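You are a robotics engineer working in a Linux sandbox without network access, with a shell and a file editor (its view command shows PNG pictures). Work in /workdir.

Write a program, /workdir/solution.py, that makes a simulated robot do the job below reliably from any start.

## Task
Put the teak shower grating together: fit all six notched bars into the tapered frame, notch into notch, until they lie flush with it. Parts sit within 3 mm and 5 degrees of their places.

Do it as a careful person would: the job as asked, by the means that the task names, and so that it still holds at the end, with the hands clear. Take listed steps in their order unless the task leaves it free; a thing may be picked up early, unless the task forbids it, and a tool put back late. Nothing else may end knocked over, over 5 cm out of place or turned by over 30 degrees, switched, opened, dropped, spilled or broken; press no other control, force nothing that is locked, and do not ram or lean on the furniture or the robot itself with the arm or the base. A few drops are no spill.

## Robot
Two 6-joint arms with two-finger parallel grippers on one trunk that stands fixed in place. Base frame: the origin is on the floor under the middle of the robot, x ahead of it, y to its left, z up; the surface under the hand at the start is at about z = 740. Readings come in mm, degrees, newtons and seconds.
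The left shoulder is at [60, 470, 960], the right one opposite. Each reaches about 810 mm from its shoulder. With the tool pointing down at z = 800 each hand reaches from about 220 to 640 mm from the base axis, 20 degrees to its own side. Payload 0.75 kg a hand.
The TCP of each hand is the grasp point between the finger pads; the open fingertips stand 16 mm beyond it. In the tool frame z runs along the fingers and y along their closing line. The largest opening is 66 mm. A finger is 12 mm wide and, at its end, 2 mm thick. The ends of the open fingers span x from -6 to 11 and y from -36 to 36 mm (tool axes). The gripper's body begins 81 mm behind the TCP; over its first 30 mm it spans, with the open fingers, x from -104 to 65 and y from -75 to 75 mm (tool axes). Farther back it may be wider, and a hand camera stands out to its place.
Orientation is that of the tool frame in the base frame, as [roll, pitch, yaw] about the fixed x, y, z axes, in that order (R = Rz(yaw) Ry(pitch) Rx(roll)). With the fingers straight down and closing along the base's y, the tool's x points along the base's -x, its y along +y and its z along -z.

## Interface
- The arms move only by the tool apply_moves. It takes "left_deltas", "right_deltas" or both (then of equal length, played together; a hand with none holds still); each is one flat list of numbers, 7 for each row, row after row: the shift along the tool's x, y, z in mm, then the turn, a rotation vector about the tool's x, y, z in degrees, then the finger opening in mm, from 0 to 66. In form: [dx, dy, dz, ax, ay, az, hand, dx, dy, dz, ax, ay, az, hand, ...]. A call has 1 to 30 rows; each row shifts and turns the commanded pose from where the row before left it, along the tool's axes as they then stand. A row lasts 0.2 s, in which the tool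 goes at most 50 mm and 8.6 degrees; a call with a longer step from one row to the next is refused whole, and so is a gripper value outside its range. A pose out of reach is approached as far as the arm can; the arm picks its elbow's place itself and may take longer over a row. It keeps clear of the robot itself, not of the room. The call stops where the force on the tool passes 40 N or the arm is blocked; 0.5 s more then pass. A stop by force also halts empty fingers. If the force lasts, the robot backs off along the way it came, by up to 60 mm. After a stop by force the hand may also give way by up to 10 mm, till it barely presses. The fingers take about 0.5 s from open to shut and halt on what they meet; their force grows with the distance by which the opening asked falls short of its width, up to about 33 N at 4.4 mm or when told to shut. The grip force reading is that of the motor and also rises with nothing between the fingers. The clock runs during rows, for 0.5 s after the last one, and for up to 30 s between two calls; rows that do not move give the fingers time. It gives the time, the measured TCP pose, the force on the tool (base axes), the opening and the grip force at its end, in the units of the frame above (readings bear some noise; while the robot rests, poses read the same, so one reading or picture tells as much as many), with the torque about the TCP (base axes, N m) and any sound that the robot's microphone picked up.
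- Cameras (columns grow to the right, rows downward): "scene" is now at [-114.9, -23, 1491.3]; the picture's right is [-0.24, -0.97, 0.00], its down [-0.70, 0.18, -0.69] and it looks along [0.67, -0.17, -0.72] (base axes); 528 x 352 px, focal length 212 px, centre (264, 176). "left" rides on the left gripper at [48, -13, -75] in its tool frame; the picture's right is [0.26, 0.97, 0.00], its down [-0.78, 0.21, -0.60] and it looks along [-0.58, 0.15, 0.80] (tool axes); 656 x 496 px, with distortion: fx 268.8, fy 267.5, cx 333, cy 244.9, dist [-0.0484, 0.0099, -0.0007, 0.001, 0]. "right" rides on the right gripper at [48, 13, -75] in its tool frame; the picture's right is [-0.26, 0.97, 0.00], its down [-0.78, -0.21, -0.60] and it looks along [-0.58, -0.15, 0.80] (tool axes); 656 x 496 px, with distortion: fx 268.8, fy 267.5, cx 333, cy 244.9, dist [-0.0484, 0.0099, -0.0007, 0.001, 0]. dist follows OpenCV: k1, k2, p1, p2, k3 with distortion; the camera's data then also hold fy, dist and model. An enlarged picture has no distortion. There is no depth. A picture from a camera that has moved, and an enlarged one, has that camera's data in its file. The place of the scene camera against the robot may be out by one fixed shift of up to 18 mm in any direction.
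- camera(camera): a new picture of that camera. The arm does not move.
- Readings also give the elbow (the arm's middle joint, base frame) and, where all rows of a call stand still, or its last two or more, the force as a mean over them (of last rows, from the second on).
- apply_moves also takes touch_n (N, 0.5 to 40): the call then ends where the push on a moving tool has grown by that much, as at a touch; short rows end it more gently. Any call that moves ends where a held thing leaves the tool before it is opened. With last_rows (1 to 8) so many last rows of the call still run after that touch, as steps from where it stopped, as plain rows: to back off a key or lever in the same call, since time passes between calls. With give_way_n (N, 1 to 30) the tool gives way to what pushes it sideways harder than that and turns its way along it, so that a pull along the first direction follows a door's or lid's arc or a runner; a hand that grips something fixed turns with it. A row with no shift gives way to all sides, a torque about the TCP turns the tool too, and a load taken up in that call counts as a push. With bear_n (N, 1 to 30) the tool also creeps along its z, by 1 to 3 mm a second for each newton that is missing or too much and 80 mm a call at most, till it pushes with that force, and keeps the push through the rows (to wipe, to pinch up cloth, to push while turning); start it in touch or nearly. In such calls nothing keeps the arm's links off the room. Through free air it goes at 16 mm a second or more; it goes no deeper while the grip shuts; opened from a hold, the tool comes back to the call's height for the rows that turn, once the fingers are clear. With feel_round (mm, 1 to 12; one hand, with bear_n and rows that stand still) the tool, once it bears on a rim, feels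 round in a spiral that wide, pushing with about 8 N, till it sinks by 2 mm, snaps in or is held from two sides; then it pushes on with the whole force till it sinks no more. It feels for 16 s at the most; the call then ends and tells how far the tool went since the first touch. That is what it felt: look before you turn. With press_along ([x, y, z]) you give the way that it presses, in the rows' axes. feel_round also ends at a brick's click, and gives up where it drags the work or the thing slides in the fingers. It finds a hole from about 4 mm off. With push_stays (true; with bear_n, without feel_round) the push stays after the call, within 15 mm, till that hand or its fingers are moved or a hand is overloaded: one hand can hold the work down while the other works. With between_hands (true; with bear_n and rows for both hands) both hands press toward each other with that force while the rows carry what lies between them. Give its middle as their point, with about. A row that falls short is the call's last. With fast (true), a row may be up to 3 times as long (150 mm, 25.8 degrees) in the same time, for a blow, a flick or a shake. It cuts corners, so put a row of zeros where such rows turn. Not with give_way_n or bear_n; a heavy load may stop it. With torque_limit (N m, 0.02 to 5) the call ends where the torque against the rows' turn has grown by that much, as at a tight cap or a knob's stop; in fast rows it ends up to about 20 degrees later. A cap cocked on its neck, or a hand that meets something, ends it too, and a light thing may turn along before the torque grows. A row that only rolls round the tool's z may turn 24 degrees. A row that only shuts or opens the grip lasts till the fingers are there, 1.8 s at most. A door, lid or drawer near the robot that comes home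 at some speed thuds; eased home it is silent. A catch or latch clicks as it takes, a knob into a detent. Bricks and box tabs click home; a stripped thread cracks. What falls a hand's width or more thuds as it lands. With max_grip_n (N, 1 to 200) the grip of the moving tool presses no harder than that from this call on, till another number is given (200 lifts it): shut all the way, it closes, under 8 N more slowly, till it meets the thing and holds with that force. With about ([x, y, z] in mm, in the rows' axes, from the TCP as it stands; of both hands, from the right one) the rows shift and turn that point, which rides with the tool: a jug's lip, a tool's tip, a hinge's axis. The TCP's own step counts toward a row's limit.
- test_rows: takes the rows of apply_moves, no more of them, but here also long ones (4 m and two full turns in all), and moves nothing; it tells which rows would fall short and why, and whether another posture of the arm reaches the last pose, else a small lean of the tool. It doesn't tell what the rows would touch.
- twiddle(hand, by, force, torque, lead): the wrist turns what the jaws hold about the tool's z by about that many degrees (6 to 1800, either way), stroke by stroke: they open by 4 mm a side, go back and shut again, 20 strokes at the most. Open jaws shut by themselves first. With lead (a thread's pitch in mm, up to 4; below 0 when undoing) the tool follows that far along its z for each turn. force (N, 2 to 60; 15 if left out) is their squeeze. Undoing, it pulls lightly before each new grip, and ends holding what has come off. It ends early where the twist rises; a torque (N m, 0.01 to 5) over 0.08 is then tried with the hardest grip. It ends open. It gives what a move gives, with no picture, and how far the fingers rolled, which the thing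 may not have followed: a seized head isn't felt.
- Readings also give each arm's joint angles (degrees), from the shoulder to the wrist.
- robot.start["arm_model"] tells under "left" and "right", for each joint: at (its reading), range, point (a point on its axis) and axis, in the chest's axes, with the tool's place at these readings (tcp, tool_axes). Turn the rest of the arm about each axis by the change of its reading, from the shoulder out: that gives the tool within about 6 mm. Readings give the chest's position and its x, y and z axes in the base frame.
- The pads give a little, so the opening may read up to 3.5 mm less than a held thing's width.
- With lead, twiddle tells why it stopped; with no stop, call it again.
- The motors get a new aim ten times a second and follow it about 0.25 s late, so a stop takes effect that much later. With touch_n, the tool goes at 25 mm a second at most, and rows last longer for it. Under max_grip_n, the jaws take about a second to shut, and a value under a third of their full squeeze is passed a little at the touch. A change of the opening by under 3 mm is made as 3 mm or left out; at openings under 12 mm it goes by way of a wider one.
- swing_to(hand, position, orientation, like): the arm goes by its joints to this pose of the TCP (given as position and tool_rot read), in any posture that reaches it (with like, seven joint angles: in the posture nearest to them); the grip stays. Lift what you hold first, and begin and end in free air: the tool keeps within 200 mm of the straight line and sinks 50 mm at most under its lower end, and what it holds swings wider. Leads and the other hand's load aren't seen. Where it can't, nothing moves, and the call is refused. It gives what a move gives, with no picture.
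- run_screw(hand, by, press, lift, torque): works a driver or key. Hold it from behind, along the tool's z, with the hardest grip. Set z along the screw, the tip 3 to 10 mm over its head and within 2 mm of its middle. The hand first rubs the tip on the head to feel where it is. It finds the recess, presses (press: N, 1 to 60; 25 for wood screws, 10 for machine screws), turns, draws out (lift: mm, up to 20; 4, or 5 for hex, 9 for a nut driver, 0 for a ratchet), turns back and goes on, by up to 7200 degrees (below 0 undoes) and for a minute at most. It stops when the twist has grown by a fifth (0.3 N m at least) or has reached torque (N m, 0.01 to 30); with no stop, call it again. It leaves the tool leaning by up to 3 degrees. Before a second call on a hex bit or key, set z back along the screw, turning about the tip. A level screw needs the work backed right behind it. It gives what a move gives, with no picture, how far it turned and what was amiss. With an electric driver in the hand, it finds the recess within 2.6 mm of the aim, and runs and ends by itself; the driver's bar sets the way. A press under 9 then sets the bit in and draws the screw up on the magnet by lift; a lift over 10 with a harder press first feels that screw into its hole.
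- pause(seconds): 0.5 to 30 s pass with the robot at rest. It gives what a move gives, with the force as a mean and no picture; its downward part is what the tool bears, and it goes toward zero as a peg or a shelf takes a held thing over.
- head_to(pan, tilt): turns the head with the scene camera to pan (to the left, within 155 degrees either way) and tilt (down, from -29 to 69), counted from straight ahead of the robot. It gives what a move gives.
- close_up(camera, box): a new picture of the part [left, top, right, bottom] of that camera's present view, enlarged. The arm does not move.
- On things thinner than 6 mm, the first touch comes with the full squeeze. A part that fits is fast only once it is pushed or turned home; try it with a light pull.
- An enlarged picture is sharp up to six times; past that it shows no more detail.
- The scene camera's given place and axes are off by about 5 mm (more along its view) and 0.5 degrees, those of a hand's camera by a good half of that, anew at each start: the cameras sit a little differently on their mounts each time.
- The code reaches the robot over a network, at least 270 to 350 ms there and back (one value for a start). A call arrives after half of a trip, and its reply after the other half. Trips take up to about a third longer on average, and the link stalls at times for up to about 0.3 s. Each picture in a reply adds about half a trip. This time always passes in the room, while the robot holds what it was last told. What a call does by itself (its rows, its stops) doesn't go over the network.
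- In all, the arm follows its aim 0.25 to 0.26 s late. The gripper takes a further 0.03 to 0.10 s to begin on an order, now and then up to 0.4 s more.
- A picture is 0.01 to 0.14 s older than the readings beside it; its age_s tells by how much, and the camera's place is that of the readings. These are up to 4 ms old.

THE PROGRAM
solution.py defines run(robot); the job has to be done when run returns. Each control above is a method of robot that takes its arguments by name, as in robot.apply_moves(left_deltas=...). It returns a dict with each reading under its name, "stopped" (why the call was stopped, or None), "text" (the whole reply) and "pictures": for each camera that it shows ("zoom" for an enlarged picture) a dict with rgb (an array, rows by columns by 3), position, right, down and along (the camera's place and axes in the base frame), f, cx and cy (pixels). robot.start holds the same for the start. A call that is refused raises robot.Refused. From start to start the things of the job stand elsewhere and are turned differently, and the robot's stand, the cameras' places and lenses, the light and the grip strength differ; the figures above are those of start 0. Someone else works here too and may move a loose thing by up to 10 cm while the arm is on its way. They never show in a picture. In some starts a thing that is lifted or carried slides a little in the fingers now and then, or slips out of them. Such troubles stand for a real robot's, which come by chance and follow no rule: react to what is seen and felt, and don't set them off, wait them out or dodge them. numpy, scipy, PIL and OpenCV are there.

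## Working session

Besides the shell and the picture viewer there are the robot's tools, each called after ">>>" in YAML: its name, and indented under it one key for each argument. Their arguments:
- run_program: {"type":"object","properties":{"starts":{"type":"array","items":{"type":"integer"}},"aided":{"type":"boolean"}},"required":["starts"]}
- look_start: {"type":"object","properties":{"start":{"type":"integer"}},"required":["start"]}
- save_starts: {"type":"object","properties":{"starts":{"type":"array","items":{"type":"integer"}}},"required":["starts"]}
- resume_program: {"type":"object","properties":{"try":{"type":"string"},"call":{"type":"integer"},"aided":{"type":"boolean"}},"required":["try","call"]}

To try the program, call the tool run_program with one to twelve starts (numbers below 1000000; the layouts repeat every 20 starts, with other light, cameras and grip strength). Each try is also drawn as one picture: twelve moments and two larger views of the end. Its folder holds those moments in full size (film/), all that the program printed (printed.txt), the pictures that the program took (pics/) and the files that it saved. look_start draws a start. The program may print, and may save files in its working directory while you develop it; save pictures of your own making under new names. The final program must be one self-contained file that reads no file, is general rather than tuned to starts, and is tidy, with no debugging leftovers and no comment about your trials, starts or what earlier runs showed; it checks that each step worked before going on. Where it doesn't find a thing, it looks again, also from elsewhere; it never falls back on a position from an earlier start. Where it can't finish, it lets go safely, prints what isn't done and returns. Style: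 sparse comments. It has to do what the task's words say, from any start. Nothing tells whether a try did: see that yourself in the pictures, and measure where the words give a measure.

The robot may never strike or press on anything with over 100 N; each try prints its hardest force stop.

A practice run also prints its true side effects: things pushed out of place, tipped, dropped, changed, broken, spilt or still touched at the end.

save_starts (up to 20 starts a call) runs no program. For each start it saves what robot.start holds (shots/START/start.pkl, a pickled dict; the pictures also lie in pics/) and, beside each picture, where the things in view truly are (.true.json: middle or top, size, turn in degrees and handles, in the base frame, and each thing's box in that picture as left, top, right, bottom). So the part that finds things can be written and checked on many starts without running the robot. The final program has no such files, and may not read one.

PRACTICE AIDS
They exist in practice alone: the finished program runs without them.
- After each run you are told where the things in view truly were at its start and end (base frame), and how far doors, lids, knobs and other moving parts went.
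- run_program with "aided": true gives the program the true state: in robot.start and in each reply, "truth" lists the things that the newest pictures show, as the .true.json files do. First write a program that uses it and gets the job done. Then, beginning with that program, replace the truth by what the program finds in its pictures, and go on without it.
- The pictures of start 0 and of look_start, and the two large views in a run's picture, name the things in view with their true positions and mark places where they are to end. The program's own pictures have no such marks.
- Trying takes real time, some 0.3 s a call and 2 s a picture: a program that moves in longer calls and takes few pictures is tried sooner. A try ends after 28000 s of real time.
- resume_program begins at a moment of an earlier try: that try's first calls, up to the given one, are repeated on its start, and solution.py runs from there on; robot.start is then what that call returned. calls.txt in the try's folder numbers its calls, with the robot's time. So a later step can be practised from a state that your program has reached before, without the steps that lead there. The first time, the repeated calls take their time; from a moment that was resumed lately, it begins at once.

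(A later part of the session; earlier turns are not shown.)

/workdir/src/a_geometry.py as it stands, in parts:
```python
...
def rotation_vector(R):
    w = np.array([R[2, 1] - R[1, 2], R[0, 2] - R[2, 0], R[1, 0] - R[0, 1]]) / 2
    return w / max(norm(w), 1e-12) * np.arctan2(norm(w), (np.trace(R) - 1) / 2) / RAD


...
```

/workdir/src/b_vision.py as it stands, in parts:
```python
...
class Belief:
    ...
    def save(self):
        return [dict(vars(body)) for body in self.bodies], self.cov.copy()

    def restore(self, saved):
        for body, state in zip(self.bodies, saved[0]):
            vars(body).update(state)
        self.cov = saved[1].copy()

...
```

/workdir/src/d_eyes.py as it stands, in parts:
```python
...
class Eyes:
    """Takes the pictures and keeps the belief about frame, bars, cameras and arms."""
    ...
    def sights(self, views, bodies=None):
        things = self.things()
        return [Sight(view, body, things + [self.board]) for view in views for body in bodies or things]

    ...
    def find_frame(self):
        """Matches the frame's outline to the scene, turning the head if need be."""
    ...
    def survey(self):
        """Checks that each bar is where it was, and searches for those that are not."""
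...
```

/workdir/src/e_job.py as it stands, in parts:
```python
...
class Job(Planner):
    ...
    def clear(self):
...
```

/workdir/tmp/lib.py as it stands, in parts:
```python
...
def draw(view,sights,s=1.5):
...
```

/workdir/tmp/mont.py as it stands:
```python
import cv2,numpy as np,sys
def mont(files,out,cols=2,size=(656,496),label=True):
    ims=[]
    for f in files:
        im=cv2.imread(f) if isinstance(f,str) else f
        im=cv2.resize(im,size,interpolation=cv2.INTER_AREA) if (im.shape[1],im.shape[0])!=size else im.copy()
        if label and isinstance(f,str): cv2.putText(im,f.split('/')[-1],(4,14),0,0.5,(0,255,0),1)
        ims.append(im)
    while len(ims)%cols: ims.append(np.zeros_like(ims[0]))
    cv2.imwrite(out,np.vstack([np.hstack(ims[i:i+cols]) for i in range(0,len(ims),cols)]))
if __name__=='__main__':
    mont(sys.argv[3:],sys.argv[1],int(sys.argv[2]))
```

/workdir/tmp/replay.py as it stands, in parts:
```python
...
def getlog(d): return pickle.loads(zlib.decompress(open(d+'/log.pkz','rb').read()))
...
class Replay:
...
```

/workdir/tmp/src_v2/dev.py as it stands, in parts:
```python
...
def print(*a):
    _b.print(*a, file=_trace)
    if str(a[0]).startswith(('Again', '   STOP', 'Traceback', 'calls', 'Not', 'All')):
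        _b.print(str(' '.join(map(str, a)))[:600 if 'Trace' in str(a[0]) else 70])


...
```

```bash
cd /workdir && cat src/e_job.py src/dev.py src/x_topple.py tmp/build.py tmp/replay.py tmp/lib.py tmp/pics.py
```

```text
GRIP_DEPTH = 13.5
# The middle of the pads' hold, in tool axes.
PAD = np.array([3.5, 0, 14.4 - GRIP_DEPTH / 2])
IN_HAND = np.array([1.5, 0.7, 1.5, 0.7, 1.0, 0.7])


def grips(places, leans):
    """Tool poses in a bar's axes, with the place along the bar and a cost for each."""
    options = list(itertools.product(places, (0, 180), leans))
    poses = [shifted(s, 0, (SIDE - GRIP_DEPTH) / 2) @ turned(pitch=lean, yaw=yaw) @ DOWN @ shifted(*-PAD)
             for s, yaw, lean in options]
    along, _, lean = np.array(options, float).T
    return np.array(poses), along, (lean / 11) ** 2 + 2 * (abs(along) > PITCH)


FITTING_GRIPS = grips((25, -25), (0, -7, 7, -14, 14))
MOVING_GRIPS = grips((25, -25, 72, -72), (0, -10, 10, -20, 20, -32))
TOPPLING_GRIPS = grips((25, -25), (0, -10, 10, -20, 20))


def above(T, height):
    return shifted(z=max(0, height - T[2, 3])) @ T


class Planner(Eyes):
    """Chooses grips, slots and places; a plan is a cost, an arm and the number of a grip."""

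    def obstacles(self, bar):
        return np.concatenate([apply(thing.world(), thing.shape.points) for thing in self.things() if thing is not bar])

    def lies_on(self, upper, lower):
        u, v, w = apply(inv(lower.world()), upper.core()).T
        return upper is not lower and ((abs(u) < lower.length / 2 + 8) & (abs(v) < 19) & (w > 8)).any()

    def over_frame(self, bar):
        x, y, _ = bar.core().T
        return ((abs(x) < 120) & (abs(y) < 133 - TAPER * x)).any()

    def room(self, bar, along):
        """The free width on either side of a bar, at each place where the fingers may come down."""
        u, v, w = apply(inv(bar.world()), self.obstacles(bar)).T
        near = (w > SIDE / 2 - GRIP_DEPTH + 2) & (abs(u - np.array(along)[:, None]) < 12)
        return np.array([np.where(near & (v * side > 0), abs(v), 60).min(1) for side in (1, -1)]) - SIDE / 2

    def pick_costs(self, arm, bar, options):
        poses, along, cost = options
        room = self.room(bar, along).min(0)
        doubt = self.random.uniform(0, min(2 * bar.failures, 6), len(cost))
        return cost + doubt + arm.strain(bar.world() @ poses) + (np.maximum(22 - room, 0) / 7) ** 2 + 20 * (room < 5)

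    def free_slots(self, bar):
        taken = [other.world()[:3, 3] for other in self.bars if other.seated and other.kind == bar.kind]
        return [slot for slot in bar.slots() if all(norm(middle - slot[:3, 3]) > 15 for middle in taken)]

    def fitting_costs(self, bar, poses):
        """For each grip, the cost of the best slot; a slat of unknown direction may have to be turned."""
        cost = np.min([self.right.strain(slot @ poses) for slot in self.free_slots(bar)], axis=0)
        if bar.kind != 'bearer' and abs(bar.mitre) < 4:
            cost = (cost + np.minimum(self.right.strain(bar.slots()[0] @ turned(yaw=180) @ poses), 8)) / 2
        return cost

    def tightness(self, bar, places):
        """A cost of laying the bar at each place; infinite where it doesn't fit."""
        steps = np.linspace(-1, 1, 17)[:, None] * (bar.length / 2 - 7)
        line = places[:, None, :2, 3] + steps * places[:, None, :2, 0]
        keep = (abs(line) < BOARD - 14).all((1, 2)) & (abs(places[:, :2, 3]) > [120, 140]).any(1)
        tall, low = (cKDTree(points[:, :2]).query(line[keep], distance_upper_bound=40)[0] - SIDE / 2
                     for points in (self.obstacles(bar), self.board.shape.points))
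        tight = sum((np.maximum(want - gaps.min(1), 0) / unit) ** 2
                    for gaps, want, unit in ((tall, 12, 4), (tall[:, 4:13], 24, 6), (low, 10, 4)))
        cost = np.full(len(places), np.inf)
        cost[keep] = np.where(np.minimum(tall, low).min(1) > 4, tight, np.inf)
        return cost

    def toppling_costs(self, bar, places):
        """For each side, the cost of rolling a tipped bar over toward it from each place."""
        return {side: self.tightness(bar, places @ shifted(y=side * SIDE))
                for side in ((1,), (1, -1), (-1,))[bar.roll - 1]}

    def spots(self, bar):
        """Free places on the felt, each with its cost for tightness and for the step that follows."""
        x, y, yaw = np.mgrid[-150:151:6, -372:373:12, 0:360:15].reshape(3, -1)
        places = np.array([turned(yaw=angle) @ LYING for angle in range(0, 360, 15)])[yaw // 15]
        places[:, :2, 3] = np.c_[x, y]
        cost = self.tightness(bar, places)
        places, cost = places[np.isfinite(cost)], cost[np.isfinite(cost)]
        if bar.roll == 0:
            poses, _, lean = FITTING_GRIPS
            onward = lean + self.fitting_costs(bar, poses) + self.right.strain(places[:, None] @ poses)
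        else:
            poses, _, lean = TOPPLING_GRIPS
            onward = lean + np.minimum(*(arm.strain(places[:, None] @ poses) for arm in (self.left, self.right)))
            cost = cost + np.min(list(self.toppling_costs(bar, places).values()), axis=0)
        cost = cost + onward.min(1)
        return places[np.isfinite(cost)], cost[np.isfinite(cost)]

    def fitting_plan(self, bar):
        cost = self.pick_costs(self.right, bar, FITTING_GRIPS) + self.fitting_costs(bar, FITTING_GRIPS[0])
        return cost.min(), self.right, cost.argmin()

    def toppling_plan(self, bar):
        poses, _, lean = TOPPLING_GRIPS
        tight = min(cost[0] for cost in self.toppling_costs(bar, bar.world()[None]).values())
        costs = [(tight + lean + arm.strain(bar.world() @ poses), arm) for arm in (self.left, self.right)]
        return cheapest((cost.min(), arm, cost.argmin()) for cost, arm in costs)

    def moving_plan(self, bar):
        places, cost = self.spots(bar)
        costs = [((cost[:, None] + arm.strain(places[:, None] @ MOVING_GRIPS[0])).min(0, initial=np.inf) +
                  self.pick_costs(arm, bar, MOVING_GRIPS), arm) for arm in (self.left, self.right)]
        return cheapest((cost.min(), arm, cost.argmin()) for cost, arm in costs)


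def cheapest(plans):
    return min(plans, key=lambda plan: plan[0], default=(np.inf,))


class Job(Planner):
    def park(self, arm):
        goal = self.base.world() @ shifted(300, np.sign(arm.pivots[0, 1]) * 620, 960) @ DOWN
        if arm.miss(goal) > 60:
            arm.move(above(arm.world(), 70), goal, pace=45)

    def look_at(self, arm, bar):
        """Finds the hand against the bar that it is about to touch."""
        for other in self.bars:
            other.stir()
        roll, bar.found = bar.roll, self.fit([self.hand_view(arm)], [self.things(), [bar]], 0.62, tries=4)
        if not bar.found or bar.roll != roll:
            raise Trouble('the %s does not lie as it was seen' % bar.kind)
        for sight in self.seen[1:]:
            if not sight.body.seated and len(sight.keep) > 80 and agreement([sight]) < 0.45:
                sight.body.found = False
                raise Trouble('the %s has been moved' % sight.body.kind)

    def approach(self, arm, bar, grip):
        """Brings the hand over its grip by sight; gives the tool's pose for each height over that."""
        def goal(height):
            return bar.world() @ shifted(z=height) @ grip

        self.park(self.left if arm is self.right else self.right)
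        arm.move(above(arm.world(), 70), goal(90 if arm.finger_fits == 0 else 65), pace=45)
        self.look_at(arm, bar)
        arm.move(goal(26), pace=20)
        self.look_at(arm, bar)
        return goal

    def pick(self, arm, bar, options, choice):
        room = self.room(bar, [options[1][choice]])[:, 0]
        play = np.clip(np.maximum(room / 2 - 1.2, room - 9), 1.5, 10)
        arm.opening = SIDE + play.sum()
        goal = self.approach(arm, bar, shifted(y=(play[0] - play[1]) / 2) @ options[0][choice])
        arm.move(goal(18), pace=5)
        arm.settle(goal(18), max(0.8, play.min() / 2))
        arm.move(goal(0), pace=6)
        arm.settle(goal(0), 1.8, 2)
        arm.set_opening(0, 5)
        if not SIDE - 5 < arm.gap < SIDE + 2:
            raise Trouble('the %s was not gripped' % bar.kind)
        # The fingers centre the bar between them and square it up.
        T = inv(arm.world()) @ bar.world()
        ahead, side = T[:3, 0] * [1, 0, 1], np.array([0, np.sign(T[1, 1]), 0])
        bar.local = from_axes([ahead, side, np.cross(ahead, side)], T[:3, 3] * [1, 0, 1])
        bar.parent, arm.held = arm, bar
        bar.forget(IN_HAND)

    def carry(self, arm, place):
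        bar = arm.held
        height = self.obstacles(bar)[:, 2].max() + 30
        lifted = shifted(z=max(0, height - SIDE / 2 - bar.box()[:, 2].min())) @ bar.world()
        arm.move(arm.holding(lifted), arm.holding(above(place, height)), pace=28)
        self.look_in_hand(arm)

    def look_in_hand(self, arm):
        bar = arm.held
        views = [self.hand_view(arm), self.scene_view(bar.box(35))]
        for other in self.bars:
            other.stir()
        others = [thing for thing in self.things() if thing is not bar]
        for looseness in (0.7, 4):
            bar.loosen(IN_HAND * looseness)
            if self.fit(views, [others, [bar]], 0.68, tries=3):
                return
        raise Trouble('the %s is not in the hand as it should be' % bar.kind)

    def let_go(self, arm):
        bar, arm.held = arm.held, None
        if bar is not None:
            bar.local, bar.parent = bar.world(), None
            bar.forget(UNSETTLED)
        arm.set_opening(31, 4)
        arm.move(arm.world() @ shifted(z=-25), pace=10)

    def put_down(self, arm):
        bar = arm.held
        places, cost = self.spots(bar)
        cost = cost + arm.strain(arm.holding(places))
        if not np.isfinite(cost.min(initial=np.inf)):
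            raise Trouble('there is no place for the %s' % bar.kind)
        place = places[cost.argmin()]
        self.carry(arm, place)
        arm.move(arm.holding(shifted(z=30) @ place), pace=10)
        arm.settle(arm.holding(shifted(z=28) @ place), 3)
        arm.move(arm.holding(shifted(z=4) @ place), pace=8)
        arm.press([arm.holding(place)], [0, 0, -3])
        self.let_go(arm)
        bar.local = shifted(*bar.local[:2, 3]) @ turned(yaw=bearing(bar.local[:3, 0])) @ LYING
        bar.forget(RESTING * [2, 2, 1, 1, 1, 2])

    def move_bar(self, bar, arm, choice):
        self.pick(arm, bar, MOVING_GRIPS, choice)
        self.put_down(arm)

    def topple_bar(self, bar, arm, choice):
        """Rolls a tipped bar over its lower edge, with the shut fingertips on its top."""
        costs = self.toppling_costs(bar, bar.world()[None])
        side, back = min(costs, key=lambda side: costs[side][0]), 6.0
        arm.opening = 40.0
        goal = self.approach(arm, bar, shifted(0, side * (SIDE / 2 + 2.3 - back), GRIP_DEPTH) @ TOPPLING_GRIPS[0][choice])
        arm.set_opening(0)
        arm.move(goal(4), pace=6)
        arm.settle(goal(3), 1)
        arm.press([goal(0)], [0, 0, -3], 1)
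        print('   touch', (inv(goal(0)) @ arm.world())[:3, 3], arm.force)
        across, tip = bar.world()[:3, 1] * side, np.array([0, -back, SIDE])
        arc = [rotation([-angle, 0, 0]) @ tip - tip for angle in range(10, 71, 10)]
        arm.press([shifted(*across * y + [0, 0, z]) @ goal(0) for _, y, z in arc], [0, 0, -3], 1.5)
        print('   rolled', (inv(goal(0)) @ arm.world())[:3, 3], arm.force)
        bar.found = False
        arm.move(shifted(*across * 5 + [0, 0, 5]) @ arm.world(), shifted(*across * 5 + [0, 0, 30]) @ arm.world(), pace=5)
        arm.opening = 40.0

    def fit_bar(self, bar, arm, choice):
        self.pick(arm, bar, FITTING_GRIPS, choice)
        for way in (1, -1, 1):
            here = arm.world()[:3, 0]
            cost, slot = cheapest((arm.strain(arm.holding(slot)) + (1 - arm.holding(slot)[:3, 0] @ here) / 4, slot)
                                  for slot in self.free_slots(bar))
            if np.isinf(cost):
                break
            self.carry(arm, slot)
            along, _, height = apply(inv(bar.local), PAD)
            print('   in hand', round(along, 1), round(height, 1), round(bar.mitre), bar.roll)
            if bar.roll or height < -3 or abs(abs(along) - 25) > 5 and bar.kind != 'bearer':
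                break
            if any(np.allclose(slot, other) for other in bar.slots()) and self.insert(bar, slot, way):
                self.let_go(arm)
                return self.check_seats([bar])
        self.put_down(arm)

    def insert(self, bar, slot, way):
        """Feels the bar into its slot: tilted so that an edge dips in, it slides along x, then along y."""
        arm = self.right

        def at(x, y, z, roll=0.0, pitch=0.0):
            place = shifted(*slot[:3, 3] + [x * way, y * way, z]) @ turned(roll * way, pitch * way)
            return arm.holding(place @ pose(slot[:3, :3]))

        def slide(name, goals, force, pace):
            arm.press(goals, np.multiply(force, [way, way, 1]), pace)
            T = bar.world()
            print('  ', name, T[:3, 3] - slot[:3, 3], rotation_vector(T[:3, :3] @ slot[:3, :3].T), arm.force)
            return T[2, 3] - slot[2, 3]

        roll, pitch, top = (-3, 2, 19) if bar.kind == 'bearer' else (0, 3, 22.3)
        arm.move(at(-4.5, -4.5, 31, roll, pitch), pace=8)
        arm.settle(at(-4.5, -4.5, 30, roll, pitch), 2)
        slide('touch', [at(-4.5, -4.5, top, roll, pitch)], (0, 0, -4), 3)
        slide('sweep x', [at(1.5, -4.5, top, roll, pitch)], (4, 0, -5), 1.2)
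        if slide('half', [at(1, -4.5, 11, roll)], (2, 0, -5), 2.5) > 15:
            slide('shake x', [at(x, -4.5, 11, roll) for x in (-1.5, 1)], (0, 0, -3), 1)
        slide('sweep y', [at(0, 2.5, 11, roll)], (0, 4, -5), 1)
        if slide('down', [at(0, 0.5, 0)], (0, 1, -6), 2.5) > 2:
            slide('shake', [at(x, y, 0) for x, y in ((0, -2), (-2, 0), (0, 2), (2, 0), (0, 0))], (0, 0, -3), 1)
        height = slide('home', [], (0, 0, -11), 1)
        self.base.loosen([0.7, 0.7, 0, 0, 0, 0.05])
        slide('relax', [] if height < 3 else [arm.world()], (0, 0, -1), 3)
        self.look_in_hand(arm)
        T = bar.world()
        print('   seen', T[:3, 3] - slot[:3, 3], rotation_vector(T[:3, :3] @ slot[:3, :3].T), round(self.agreement(bar), 2), round(bar.distance_to(slot), 1))
        return bar.distance_to(slot) < 5

    def check_seats(self, bars):
        """Measures with the hand's and the scene camera whether these bars lie flush in their slots."""
        self.right.opening = 66.0
        self.right.move(above(self.right.world(), 55))
        for bar in bars:
            bar.forget(UNSETTLED)
        if not self.fit([self.hand_view(self.right), self.frame_view()], [[self.frame]], 0.6, tries=3):
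            raise Trouble('the frame is not in view')
        for bar in bars:
            slot = min(bar.slots(), key=bar.distance_to)
            print('   seat', bar.kind, round(self.agreement(bar), 2), round(bar.distance_to(slot), 1), bar.roll, round(bar.mitre))
            bar.found = self.agreement(bar) > 0.6
            bar.check_seat()

    def step(self):
        """Moves one bar on: first those that lie in the way, then the bearers, then the slats."""
        loose = [bar for bar in self.bars if bar.found and not bar.seated]
        bearers_in = all(bar.seated for bar in self.bars if bar.kind == 'bearer')
        due = [bar for bar in loose if (bar.kind != 'bearer') == bearers_in]
        free = [bar for bar in loose if not any(self.lies_on(other, bar) for other in loose)]
        in_way = [bar for bar in free if self.over_frame(bar) or any(self.lies_on(bar, other) for other in loose)]
        bars = in_way or [bar for bar in due if bar in free]
        fitting = [bar for bar in bars if bar in due and bar.roll == 0 and
                   not any(self.over_frame(other) for other in loose if other is not bar)]
        tipped = [bar for bar in bars if bar.roll and bar.flat() and not in_way]
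        for action, plan, choices, limit in ((self.fit_bar, self.fitting_plan, fitting, 14),
                                             (self.topple_bar, self.toppling_plan, tipped, 14),
                                             (self.move_bar, self.moving_plan, bars, np.inf)):
            cost, *chosen = cheapest((*plan(bar), bar) for bar in choices)
            if cost < limit:
                arm, choice, bar = chosen
                print('do', action.__name__, arm.name, bar.kind, bar.world()[:3, 3], rotation_vector(bar.world()[:3, :3]), bar.roll, round(cost, 1), choice, self.robot.n)
                bar.failures += 1
                action(bar, arm, choice)
                bar.failures -= 1
                return
        raise Trouble('no bar can be taken')

    def clear(self):
        for arm in (self.left, self.right):
            if arm.held is not None and arm.gap > SIDE - 6:
                try:
                    self.put_down(arm)
                except Trouble as trouble:
                    print('Again:', trouble)
            if arm.held is not None:
                print('   lost at', arm.held.world()[:3, 3], bearing(arm.held.world()[:3, 0]))
                arm.held.found = False
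            if arm.opening == 0:
                self.let_go(arm)
            self.park(arm)

    def work(self):
        self.clear()
        self.find_frame()
        for _ in range(ROUNDS):
            try:
                self.clear()
                self.survey()
                print('survey', [(b.kind[:3], b.found and b.world()[:3, 3].round().astype(int).tolist(), b.roll, round(float(b.mitre))) for b in self.bars if not b.seated])
                if all(bar.seated for bar in self.bars):
                    self.right.move(shifted(z=80) @ DOWN, pace=45)
                    self.check_seats(self.bars)
                    if all(bar.seated for bar in self.bars):
                        self.clear()
                        return True
                    continue
                self.step()
            except Trouble as trouble:
                print('Again:', trouble, self.robot.n)
        self.clear()
        return False


ROUNDS = 22


def run(robot):
    print('All' if Job(robot).work() else 'Not')
import pickle as _pickle, time as _time, traceback as _tb
np.set_printoptions(suppress=True, linewidth=200, precision=2)


import builtins as _b, io as _io
_trace = _io.StringIO()


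def print(*a):
    _b.print(*a, file=_trace)
    if str(a[0]).startswith(('Again', '   STOP', 'Traceback', 'calls', 'Not', 'All')):
        _b.print(str(' '.join(map(str, a)))[:600 if 'Trace' in str(a[0]) else 70])


class Logged:
    def __init__(self, robot):
        self._r, self.start, self.Refused, self.log = robot, robot.start, robot.Refused, []
        self.n = 0

    def __getattr__(self, name):
        def call(**kw):
            self.n += 1
            r = getattr(self._r, name)(**kw)
            self.log.append((name, kw, r))
            if r.get('stopped'):
                print('   STOP', self.n, r['stopped'])
            return r
        return call


_run = run


def run(robot):
    lr = Logged(robot)
    t0 = _time.process_time()
    try:
        (experiment if 'experiment' in globals() else _run)(lr)
    except Exception:
        print(_tb.format_exc())
    finally:
        print('calls', lr.n, 'cpu', round(_time.process_time() - t0))
        open('trace.txt', 'w').write(_trace.getvalue())
        import zlib
        open('log.pkz', 'wb').write(zlib.compress(_pickle.dumps((lr.start, lr.log)), 1))
def experiment(robot):
    job = Job(robot)
    job.clear(); job.find_frame(); job.survey()
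    def show():
        print('Again survey', [(b.kind[:3], b.found and b.world()[:3, 3].round().astype(int).tolist(), b.roll, round(float(b.mitre))) for b in job.bars])
    show()
    for kind, y in (('long slat', -340), ('bearer', 334)):
        bar = min((b for b in job.bars if b.kind == kind and b.found), key=lambda b: abs(b.world()[1, 3] - y))
        for i in range(4):
            try:
                if not bar.found: break
                side = np.sign(bar.world()[1, 1]) * np.sign(y) * (1 if i % 2 == 0 else -1)
                job.toppling_costs = lambda bar, places: {side: np.zeros(len(places))}
                cost, arm, choice = job.toppling_plan(bar)
                print('topple', kind, arm.name, side, robot.n)
                job.topple_bar(bar, arm, choice)
            except Trouble as t:
                print('Again', t)
            job.clear(); job.survey(); show()
import sys,glob
src=''.join(open(f).read() for f in sorted(glob.glob('/workdir/src/[a-e]_*.py')))
if len(sys.argv)>1:
    for f in sys.argv[1:]: src+='\n\n'+open('/workdir/src/'+f+'.py').read()
open('/workdir/solution.py','w').write(src)
from lib import *
import zlib
def getlog(d): return pickle.loads(zlib.decompress(open(d+'/log.pkz','rb').read()))
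class Refused(Exception): pass
class Done(BaseException): pass
class Replay:
    Refused=Refused
    def __init__(s,d,stop=None):
        s.start,s.log=getlog(d); s.n=0; s.stop=stop
    def __getattr__(s,name):
        def call(**kw):
            if s.n>=len(s.log) or s.n==s.stop: raise Done()
            n,k,r=s.log[s.n]; s.n+=1
            if n!=name: print('MISMATCH',s.n,n,name); raise Done()
            return r
        return call
import glob,sys,pickle,json,time
sys.path.insert(0,'/workdir/tmp')
for _f in sorted(glob.glob('/workdir/src/[a-e]_*.py')): exec(compile(open(_f).read(),_f,'exec'))
from util import load
from mont import mont
np.set_printoptions(suppress=True,linewidth=200,precision=2)
def draw(view,sights,s=1.5):
    im=cv2.resize(view.rgb[:,:,::-1].astype(np.uint8),None,fx=s,fy=s,interpolation=cv2.INTER_CUBIC)
    h=cv2.resize(view.hidden,im.shape[1::-1],interpolation=cv2.INTER_NEAREST).astype(np.uint8)
    cv2.drawContours(im,cv2.findContours(h,cv2.RETR_LIST,cv2.CHAIN_APPROX_NONE)[0],-1,(255,128,0),1)
    for t in sights:
        if t.view is not view or not len(t.keep): continue
        for u,m,f in zip(t.uv,t.matches(),t.on_felt):
            cv2.circle(im,tuple(np.round(((u+.5)*s-.5)*8).astype(int)),8,((255,255,0) if f else (0,255,0)) if m>.5 else (255,0,255),-1,cv2.LINE_AA,3)
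    return im
# usage: pics.py run_dir n0 n1 [cols]  -> montage of the pictures taken by calls n0..n1
import sys
from replay import *
d,a,b=sys.argv[1],int(sys.argv[2]),int(sys.argv[3]); cols=int(sys.argv[4]) if len(sys.argv)>4 else 3
s,log=getlog(d); ims=[]
for i,(n,k,r) in enumerate(log,1):
    if a<=i<=b and n=='close_up':
        im=r['pictures']['zoom']['rgb'][:,:,::-1].copy()
        im=cv2.resize(im,(656,int(im.shape[0]*656/im.shape[1])),interpolation=cv2.INTER_CUBIC)
        im=np.pad(im,((0,502-im.shape[0]),(0,0),(0,0)))
        cv2.putText(im,'%d %s'%(i,k['camera']),(5,20),0,.7,(0,255,255),2); ims.append(im)
while len(ims)%cols: ims.append(ims[0]*0)
cv2.imwrite('/workdir/tmp/m.png',np.vstack([np.hstack(ims[i:i+cols]) for i in range(0,len(ims),cols)]))
```

```bash
cd /workdir/tmp && python3 -c "
from replay import *
s,log=getlog('../runs/011_start3')
print([(i,k['camera']) for i,(n,k,r) in enumerate(log,1) if n=='close_up'])
" && python3 pics.py ../runs/011_start3 1 45 4
```

```text
[(8, 'scene'), (9, 'scene'), (10, 'scene'), (11, 'scene'), (12, 'scene'), (13, 'scene'), (14, 'scene'), (15, 'scene'), (16, 'scene'), (17, 'scene'), (20, 'right'), (23, 'right'), (39, 'scene'), (40, 'scene'), (41, 'scene'), (42, 'scene'), (45, 'right'), (48, 'right'), (64, 'scene'), (65, 'scene'), (66, 'scene'), (67, 'scene'), (70, 'right'), (73, 'right'), (89, 'scene'), (90, 'scene'), (91, 'scene'), (92, 'scene'), (95, 'left'), (98, 'scene'), (99, 'scene'), (100, 'scene'), (101, 'scene'), (102, 'scene'), (103, 'scene'), (104, 'scene'), (105, 'scene'), (108, 'left'), (111, 'scene'), (112, 'scene'), (113, 'scene'), (114, 'scene'), (115, 'scene'), (116, 'scene'), (117, 'scene'), (118, 'scene'), (121, 'left'), (124, 'scene'), (125, 'scene'), (126, 'scene'), (127, 'scene'), (128, 'scene'),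 (129, 'scene'), (130, 'scene'), (131, 'scene'), (134, 'left'), (137, 'scene'), (138, 'scene'), (139, 'scene'), (140, 'scene'), (141, 'scene'), (142, 'scene'), (143, 'scene'), (144, 'scene')]
```

View /workdir/tmp/m.png

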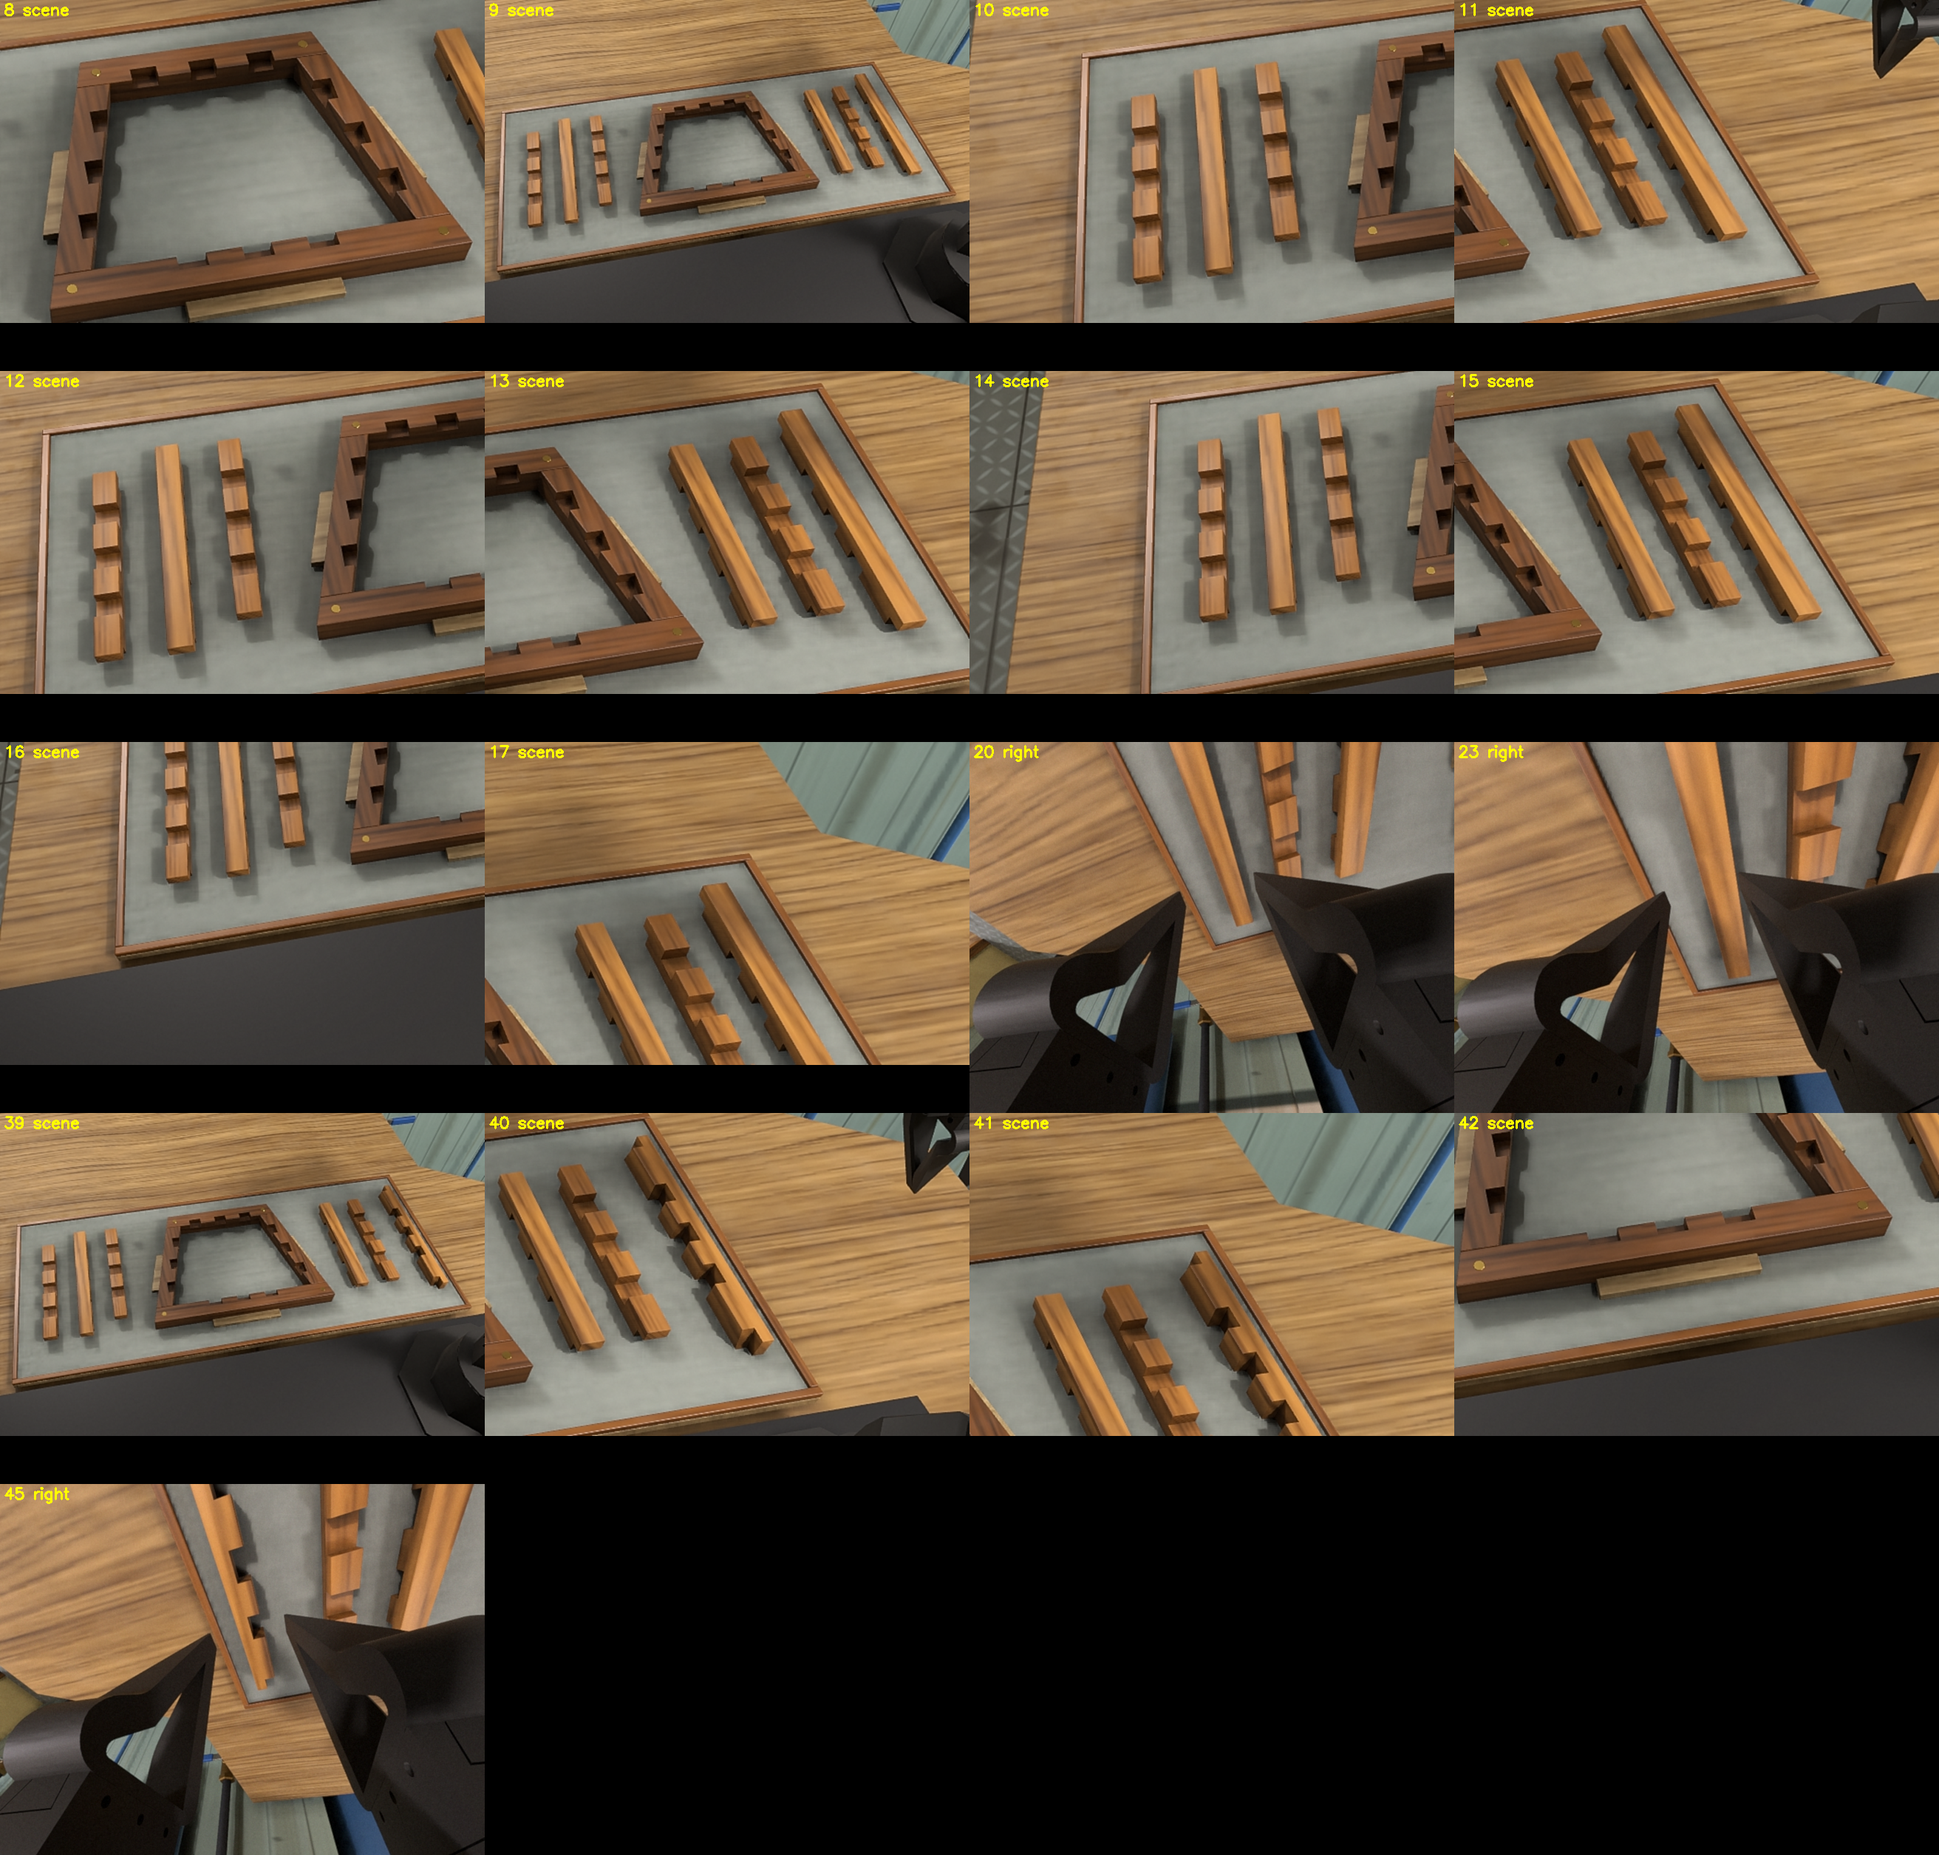

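```bash
cd /workdir/tmp && cat > t13.py <<'EOF'
from replay import *
import lib
r=Replay('../runs/011_start3')
job=Job(r)
old=Eyes.try_places
ims=[]
def tp(self,view,close,bar,top):
    t=old(self,view,close,bar,top)
    for m,s,k,T,roll,mit,p in t:
        print(k,round(m),round(s,2),T[:3,3],rotation_vector(T[:3,:3]),roll,round(mit),p)
        if k=='medium slat' and abs(T[1,3]-272)<15:
            sv=self.belief.save(); bar.local=T; bar.roll=roll; bar.mitre=mit
            ims.append(draw(close,self.sights([close],[bar]),1.5)); self.belief.restore(sv)
    return t
Eyes.try_places=tp
job.clear(); job.find_frame(); job.survey()
cv2.imwrite('m.png',np.vstack([np.hstack(ims[:2]),np.hstack(ims[2:4])]))
EOF
time python3 t13.py | head -120; grep -o '"name": "[^"]*"[^}]*' ../shots/3/pics/000_scene.true.json | head -20
```

```text
bearer 14 0.33 [ 11.47 274.15 -15.02] [ 0.02 -0.    0.12] 2 0 False
bearer 7 0.54 [ 21.8  276.31 -19.57] [ 8.3  -3.67 -0.13] 2 0 True
bearer 3 0.51 [ 14.55 275.28 -12.78] [ 8.2  -4.36 -0.21] 2 0 True
bearer -4 0.42 [  4.8  273.29  -0.52] [ 7.81 -3.28 -0.2 ] 2 0 True
long slat 28 0.4 [-12.62 274.13 -15.03] [0.01 0.   0.13] 0 0 False
long slat -15 0.45 [ -5.94 276.79 -23.55] [ 7.96 -0.66  0.1 ] 0 4 True
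long slat -1 0.6 [-14.52 275.84 -16.33] [ 8.18 -1.56  0.02] 0 2 True
long slat 35 0.65 [-26.08 273.28  -0.18] [9.14 0.41 0.23] 0 0 True
medium slat 67 0.81 [  0.4  274.21 -15.04] [0.01 0.01 0.1 ] 0 2 False
medium slat -1 0.59 [  5.8  276.63 -22.7 ] [ 7.64 -0.67  0.08] 0 11 True
medium slat 9 0.63 [  0.69 275.71 -15.67] [7.77 0.18 0.18] 0 7 True
medium slat 71 0.95 [-13.73 272.48   4.01] [8.29 2.34 0.36] 0 1 True
short slat 43 0.58 [ 12.21 274.15 -15.02] [ 0.01 -0.    0.13] 0 -2 False
short slat -10 0.47 [ 16.05 276.79 -23.42] [ 7.89 -3.1  -0.09] 0 7 True
short slat 21 0.68 [  8.9  275.78 -15.38] [ 8.33 -2.91 -0.07] 0 3 True
short slat 33 0.68 [ -2.27 273.92  -1.39] [ 9.97 -1.58  0.02] 0 0 True
bearer -22 0.24 [ -25.42 -339.08  -14.99] [-0.01  0.    0.04] 1 0 False
bearer -33 0.21 [ -27.16 -338.29  -13.34] [-0.88  1.19 -0.8 ] 1 0 True
bearer -27 0.26 [ -34.27 -328.67    0.38] [-1.9   1.22 -0.81] 1 0 True
bearer -22 0.29 [ -41.58 -319.29   13.61] [-2.65  1.42 -0.94] 1 0 True
long slat 92 0.95 [   0.19 -338.96  -15.03] [-0.01  0.01  0.04] 0 19 False
medium slat 30 0.48 [ -12.29 -338.79  -15.  ] [ 0.01 -0.    0.08] 0 13 False
medium slat 24 0.48 [ -13.   -336.03  -11.43] [ 0.92 -1.15  0.94] 0 12 True
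medium slat 29 0.54 [ -19.24 -327.48   -0.23] [ 2.18 -1.29  1.09] 0 12 True
medium slat 18 0.58 [ -26.5  -316.65   13.99] [ 3.65 -2.02  1.69] 0 3 True
short slat 12 0.48 [ -24.8  -338.77  -14.99] [ 0.02 -0.    0.05] 0 11 False
short slat 13 0.58 [ -27.79 -334.39   -9.33] [ 1.32 -0.27  0.28] 0 13 True
short slat 16 0.63 [ -34.47 -327.51   -0.3 ] [ 2.31  0.99 -0.69] 0 14 True
short slat -9 0.42 [ -40.34 -317.96   12.25] [ 3.66 -0.06  0.12] 0 4 True
bearer 100 0.98 [ 10.26 214.33 -15.03] [0.05 0.01 0.03] 0 0 False
long slat 29 0.56 [-16.41 214.15 -15.02] [ 0.05 -0.    0.04] 0 0 False
long slat 18 0.57 [-19.3  214.73 -15.93] [ 3.77 -2.18  0.04] 0 0 True
long slat 18 0.57 [-24.15 214.35  -9.92] [ 3.69 -1.82  0.05] 0 0 True
long slat 12 0.5 [-30.56 213.77  -1.86] [ 3.29 -1.25  0.09] 0 -1 True
medium slat 38 0.56 [ -3.78 214.18 -15.03] [0.05 0.   0.06] 0 0 False
medium slat 33 0.58 [ -0.88 214.54 -16.22] [2.39 1.09 0.11] 0 0 True
medium slat 33 0.58 [ -6.03 214.31  -9.02] [3.64 1.94 0.17] 0 0 True
medium slat 30 0.66 [-15.75 213.75  -0.84] [3.44 0.61 0.14] 0 2 True
short slat 76 0.96 [ 11.34 214.13 -15.02] [0.04 0.   0.05] 0 2 False
bearer 25 0.43 [  -0.   -219.31  -14.99] [-0.02 -0.01  0.04] 2 0 False
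bearer 19 0.45 [  -0.11 -219.42  -14.68] [-0.89 -0.52  0.3 ] 2 0 True
bearer 20 0.46 [  -5.71 -215.15   -7.24] [-0.48  0.42 -0.24] 2 0 True
bearer 20 0.46 [ -16.78 -206.94    8.45] [-1.98  1.89 -0.98] 2 0 True
long slat -14 0.3 [ -25.67 -219.34  -15.  ] [-0.01 -0.   -0.01] 0 -5 False
long slat -12 0.39 [ -25.2  -217.34  -11.42] [ 0.15  1.94 -1.13] 0 -4 True
long slat -10 0.44 [ -32.97 -211.66   -1.85] [ 1.55  2.48 -1.46] 0 -3 True
long slat -30 0.3 [ -46.64 -205.28    8.87] [ 3.11  0.71 -0.43] 0 -2 True
medium slat 28 0.43 [   0.35 -219.4   -15.01] [-0.02 -0.    0.02] 0 7 False
medium slat 20 0.43 [   2.2  -220.82  -17.09] [-1.06 -0.05  0.05] 0 4 True
medium slat 19 0.42 [  -0.83 -218.56  -13.09] [-0.97  0.37 -0.19] 0 4 True
medium slat 21 0.44 [ -11.56 -210.52    1.88] [-1.83  1.84 -0.95] 0 6 True
short slat 78 0.95 [   0.36 -219.44  -15.02] [-0.02  0.01 -0.  ] 0 -11 False
bearer 80 0.86 [ -9.6  334.13 -15.02] [0.01 0.01 0.09] 0 0 False
long slat 7 0.48 [-36.15 333.87 -15.01] [-0.    0.    0.16] 0 0 False
long slat 5 0.6 [-39.39 334.69 -18.33] [ 0.35 -3.58 -0.67] 0 0 True
long slat -4 0.57 [-46.65 332.    -6.21] [ 2.88 -1.44 -0.06] 0 1 True
long slat -6 0.59 [-61.07 328.84  10.44] [ 9.56 -1.3   0.01] 0 1 True
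medium slat 13 0.4 [ -2.68 334.04 -15.01] [0.01 0.   0.07] 0 -8 False
medium slat 7 0.6 [  0.75 334.73 -16.07] [3.96 2.8  0.84] 0 -6 True
medium slat -3 0.61 [ -8.63 331.27  -0.31] [7.09 2.81 0.71] 0 -6 True
medium slat 7 0.61 [-16.54 327.95  15.64] [10.59  1.55  0.38] 0 -4 True
short slat 54 0.86 [ -8.55 334.02 -15.02] [0.   0.   0.11] 0 -5 False
bearer 92 0.93 [   0.26 -279.11  -15.02] [-0.05  0.01 -0.05] 0 0 False
long slat -30 0.27 [ -26.72 -278.94  -15.  ] [-0.01 -0.    0.02] 0 -1 False
long slat -37 0.26 [ -27.   -280.55  -16.8 ] [-1.32 -1.19  0.74] 0 -3 True
long slat -39 0.25 [ -38.26 -273.16   -4.95] [-2.03 -1.59  0.95] 0 -5 True
long slat -30 0.37 [ -53.35 -264.29    9.4 ] [-2.84 -2.88  1.74] 0 -6 True
medium slat -36 0.37 [  13.65 -275.1   -14.99] [-0.    0.    2.41] 0 -2 False
medium slat -16 0.45 [  15.63 -276.82  -11.25] [-0.82 -3.41  2.22] 0 -4 True
medium slat -8 0.59 [   8.55 -267.85    1.82] [ 1.3  -4.23  2.87] 0 -1 True
medium slat -10 0.57 [  -1.99 -260.03   16.07] [-2.85 -2.5   1.55] 0 -3 True
short slat 33 0.56 [   0.41 -279.19  -15.  ] [-0.02  0.    0.01] 2 -1 False
short slat -2 0.45 [   2.22 -277.83  -12.86] [-0.7  -2.    1.29] 0 0 True
short slat -3 0.49 [  -4.27 -270.55   -2.22] [ 1.06 -1.97  1.36] 0 1 True
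short slat -19 0.3 [ -15.43 -261.57   13.66] [-2.95 -0.6   0.37] 3 -3 True
bearer -27 0.33 [-97.17 274.02 -15.01] [ 0.01  0.   -0.06] 2 0 False
bearer -52 0.37 [-96.21 275.65 -16.33] [7.52 3.16 0.1 ] 2 0 True
bearer -45 0.37 [-101.32  274.33   -7.26] [6.9  4.08 0.16] 2 0 True
bearer -35 0.36 [-106.85  272.36    5.44] [7.02 4.17 0.32] 2 0 True
long slat -23 0.26 [-91.23 274.   -15.02] [ 0.    0.   -0.03] 0 0 False
long slat -41 0.27 [-89.21 276.28 -20.46] [8.3  3.95 0.27] 0 -1 True
long slat -49 0.12 [-95.16 275.15 -12.11] [7.9  4.97 0.29] 0 5 True
long slat -51 0.12 [-101.54  273.7     0.22] [8.03 5.22 0.22] 0 2 True
medium slat -10 0.37 [-84.8  273.99 -15.01] [ 0.    0.   -0.04] 0 0 False
medium slat -27 0.4 [-84.38 275.99 -18.39] [8.25 6.35 0.41] 0 1 True
medium slat -43 0.31 [-90.88 274.78  -8.91] [7.79 8.32 0.45] 0 -1 True
medium slat -63 0.25 [-99.   273.25   3.48] [7.51 4.72 0.22] 0 -1 True
short slat -12 0.41 [-97.3  274.04 -15.01] [ 0.    0.   -0.11] 0 0 False
short slat -50 0.32 [-96.76 275.62 -15.72] [7.62 5.59 0.24] 0 3 True
short slat -47 0.36 [-102.35  274.48   -6.66] [7.59 7.14 0.28] 0 1 True
short slat -30 0.38 [-110.98  273.04    3.41] [6.33 4.69 0.11] 0 1 True
bearer -53 0.21 [ 122.77 -338.42  -15.  ] [-0.   -0.    0.05] 2 0 False
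bearer -56 0.3 [ 125.27 -332.88   -7.47] [ 0.16 -1.42  1.34] 2 0 True
bearer -57 0.3 [ 114.24 -325.83    3.75] [-3.07 -0.81  0.85] 2 0 True
bearer -72 0.32 [ 104.24 -317.46   15.97] [-3.7   0.14  0.15] 0 0 True
long slat -27 0.32 [  99.99 -338.39  -15.  ] [ 0.   -0.    0.18] 0 8 False
long slat -36 0.32 [  97.1  -335.12  -10.39] [ 0.72 -1.69  1.41] 0 0 True
long slat -44 0.28 [  87.25 -325.58    2.13] [ 2.1  -2.62  2.16] 0 1 True
long slat -47 0.33 [  76.83 -316.97   13.4 ] [ 3.42 -1.73  1.51] 0 5 True
medium slat -27 0.3 [ 110.87 -338.42  -15.  ] [0.   0.   0.19] 0 12 False
medium slat -40 0.28 [ 110.43 -335.46  -10.89] [ 0.58 -1.77  1.51] 0 13 True
medium slat -43 0.3 [ 100.73 -327.26   -0.22] [ 2.   -0.86  0.85] 0 11 True
medium slat -55 0.28 [  92.14 -317.3    12.9 ] [ 3.41 -0.85  0.83] 0 6 True
short slat -42 0.26 [ 122.81 -338.32  -15.  ] [ 0.   -0.    0.16] 0 2 False
short slat -58 0.18 [ 117.61 -334.51   -9.73] [ 0.99 -1.18  1.01] 0 3 True
short slat -52 0.27 [ 107.69 -327.09   -0.08] [ 2.13 -0.07  0.24] 0 1 True
short slat -52 0.3 [  96.37 -318.65   11.  ] [ 3.38  0.53 -0.23] 0 3 True
   trial bearer 100 0.98 [ 10.26 214.33 -15.03] [0.05 0.01 0.03] 0 False 0 0
   trial bearer 92 0.93 [   0.26 -279.11  -15.02] [-0.05  0.01 -0.05] 0 False 0 0.0
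   trial long slat 92 0.95 [   0.19 -338.96  -15.03] [-0.01  0.01  0.04] 0 False 0 0.0
   trial bearer 80 0.86 [ -9.6  334.13 -15.02] [0.01 0.01 0.09] 0 False 0 0.0
   trial short slat 78 0.95 [   0.36 -219.44  -15.02] [-0.02  0.01 -0.  ] 0 False 0 0.0
   trial medium slat 71 0.95 [-13.73 272.48   4.01] [8.29 2.34 0.36] 0 True 0 0.0
"name": "notched teak bearer", "centre": [395.0, 135.0, 763.0], "size": [22.0, 201.0, 22.0], "yaw": -90.0, "tilt": 0, "foot_top_z": [752.0, 774.0], "box": [196, 159, 203, 204]
"name": "notched teak bearer", "centre": [405.0, -480.0, 763.0], "size": [22.0, 201.0, 22.0], "yaw": -90.0, "tilt": 0, "foot_top_z": [752.0, 774.0], "box": [337, 138, 362, 176]
"name": "notched teak bearer", "centre": [415.0, 15.0, 763.0], "size": [22.0, 201.0, 22.0], "yaw": -90.0, "tilt": 0, "foot_top_z": [752.0, 774.0], "box": [225, 152, 235, 194]
"name": "long teak cross slat", "centre": [405.0, -540.0, 763.0], "size": [253.0, 22.0, 22.0], "yaw": 0.0, "tilt": 0, "foot_top_z": [752.0, 774.0], "box": [347, 132, 379, 179]
"name": "medium teak cross slat", "centre": [405.0, 75.0, 763.0], "size": [228.0, 22.0, 22.0], "yaw": 180.0, "tilt": 0, "foot_top_z": [752.0, 774.0], "box": [210, 153, 220, 202]
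"name": "short teak cross slat", "centre": [405.0, -420.0, 763.0], "size": [203.0, 22.0, 22.0], "yaw": 180.0, "tilt": 0, "foot_top_z": [752.0, 774.0], "box": [324, 140, 347, 179]
"name": "teak grating frame", "centre": [405.0, -200.0, 765.0], "size": [320.0, 234.0, 26.0], "yaw": -90.0, "tilt": 0, "foot_top_z": [752.0, 778.0], "box": [248, 140, 331, 199]
"name": "grating work board", "centre": [405.0, -200.0, 750.0], "size": [800.0, 350.0, 20.0], "yaw": -90.0, "tilt": 0, "foot_top_z": [740.0, 760.0], "box": [182, 127, 395, 226]
real	0m18.216s
user	0m34.530s
sys	0m0.112s
```

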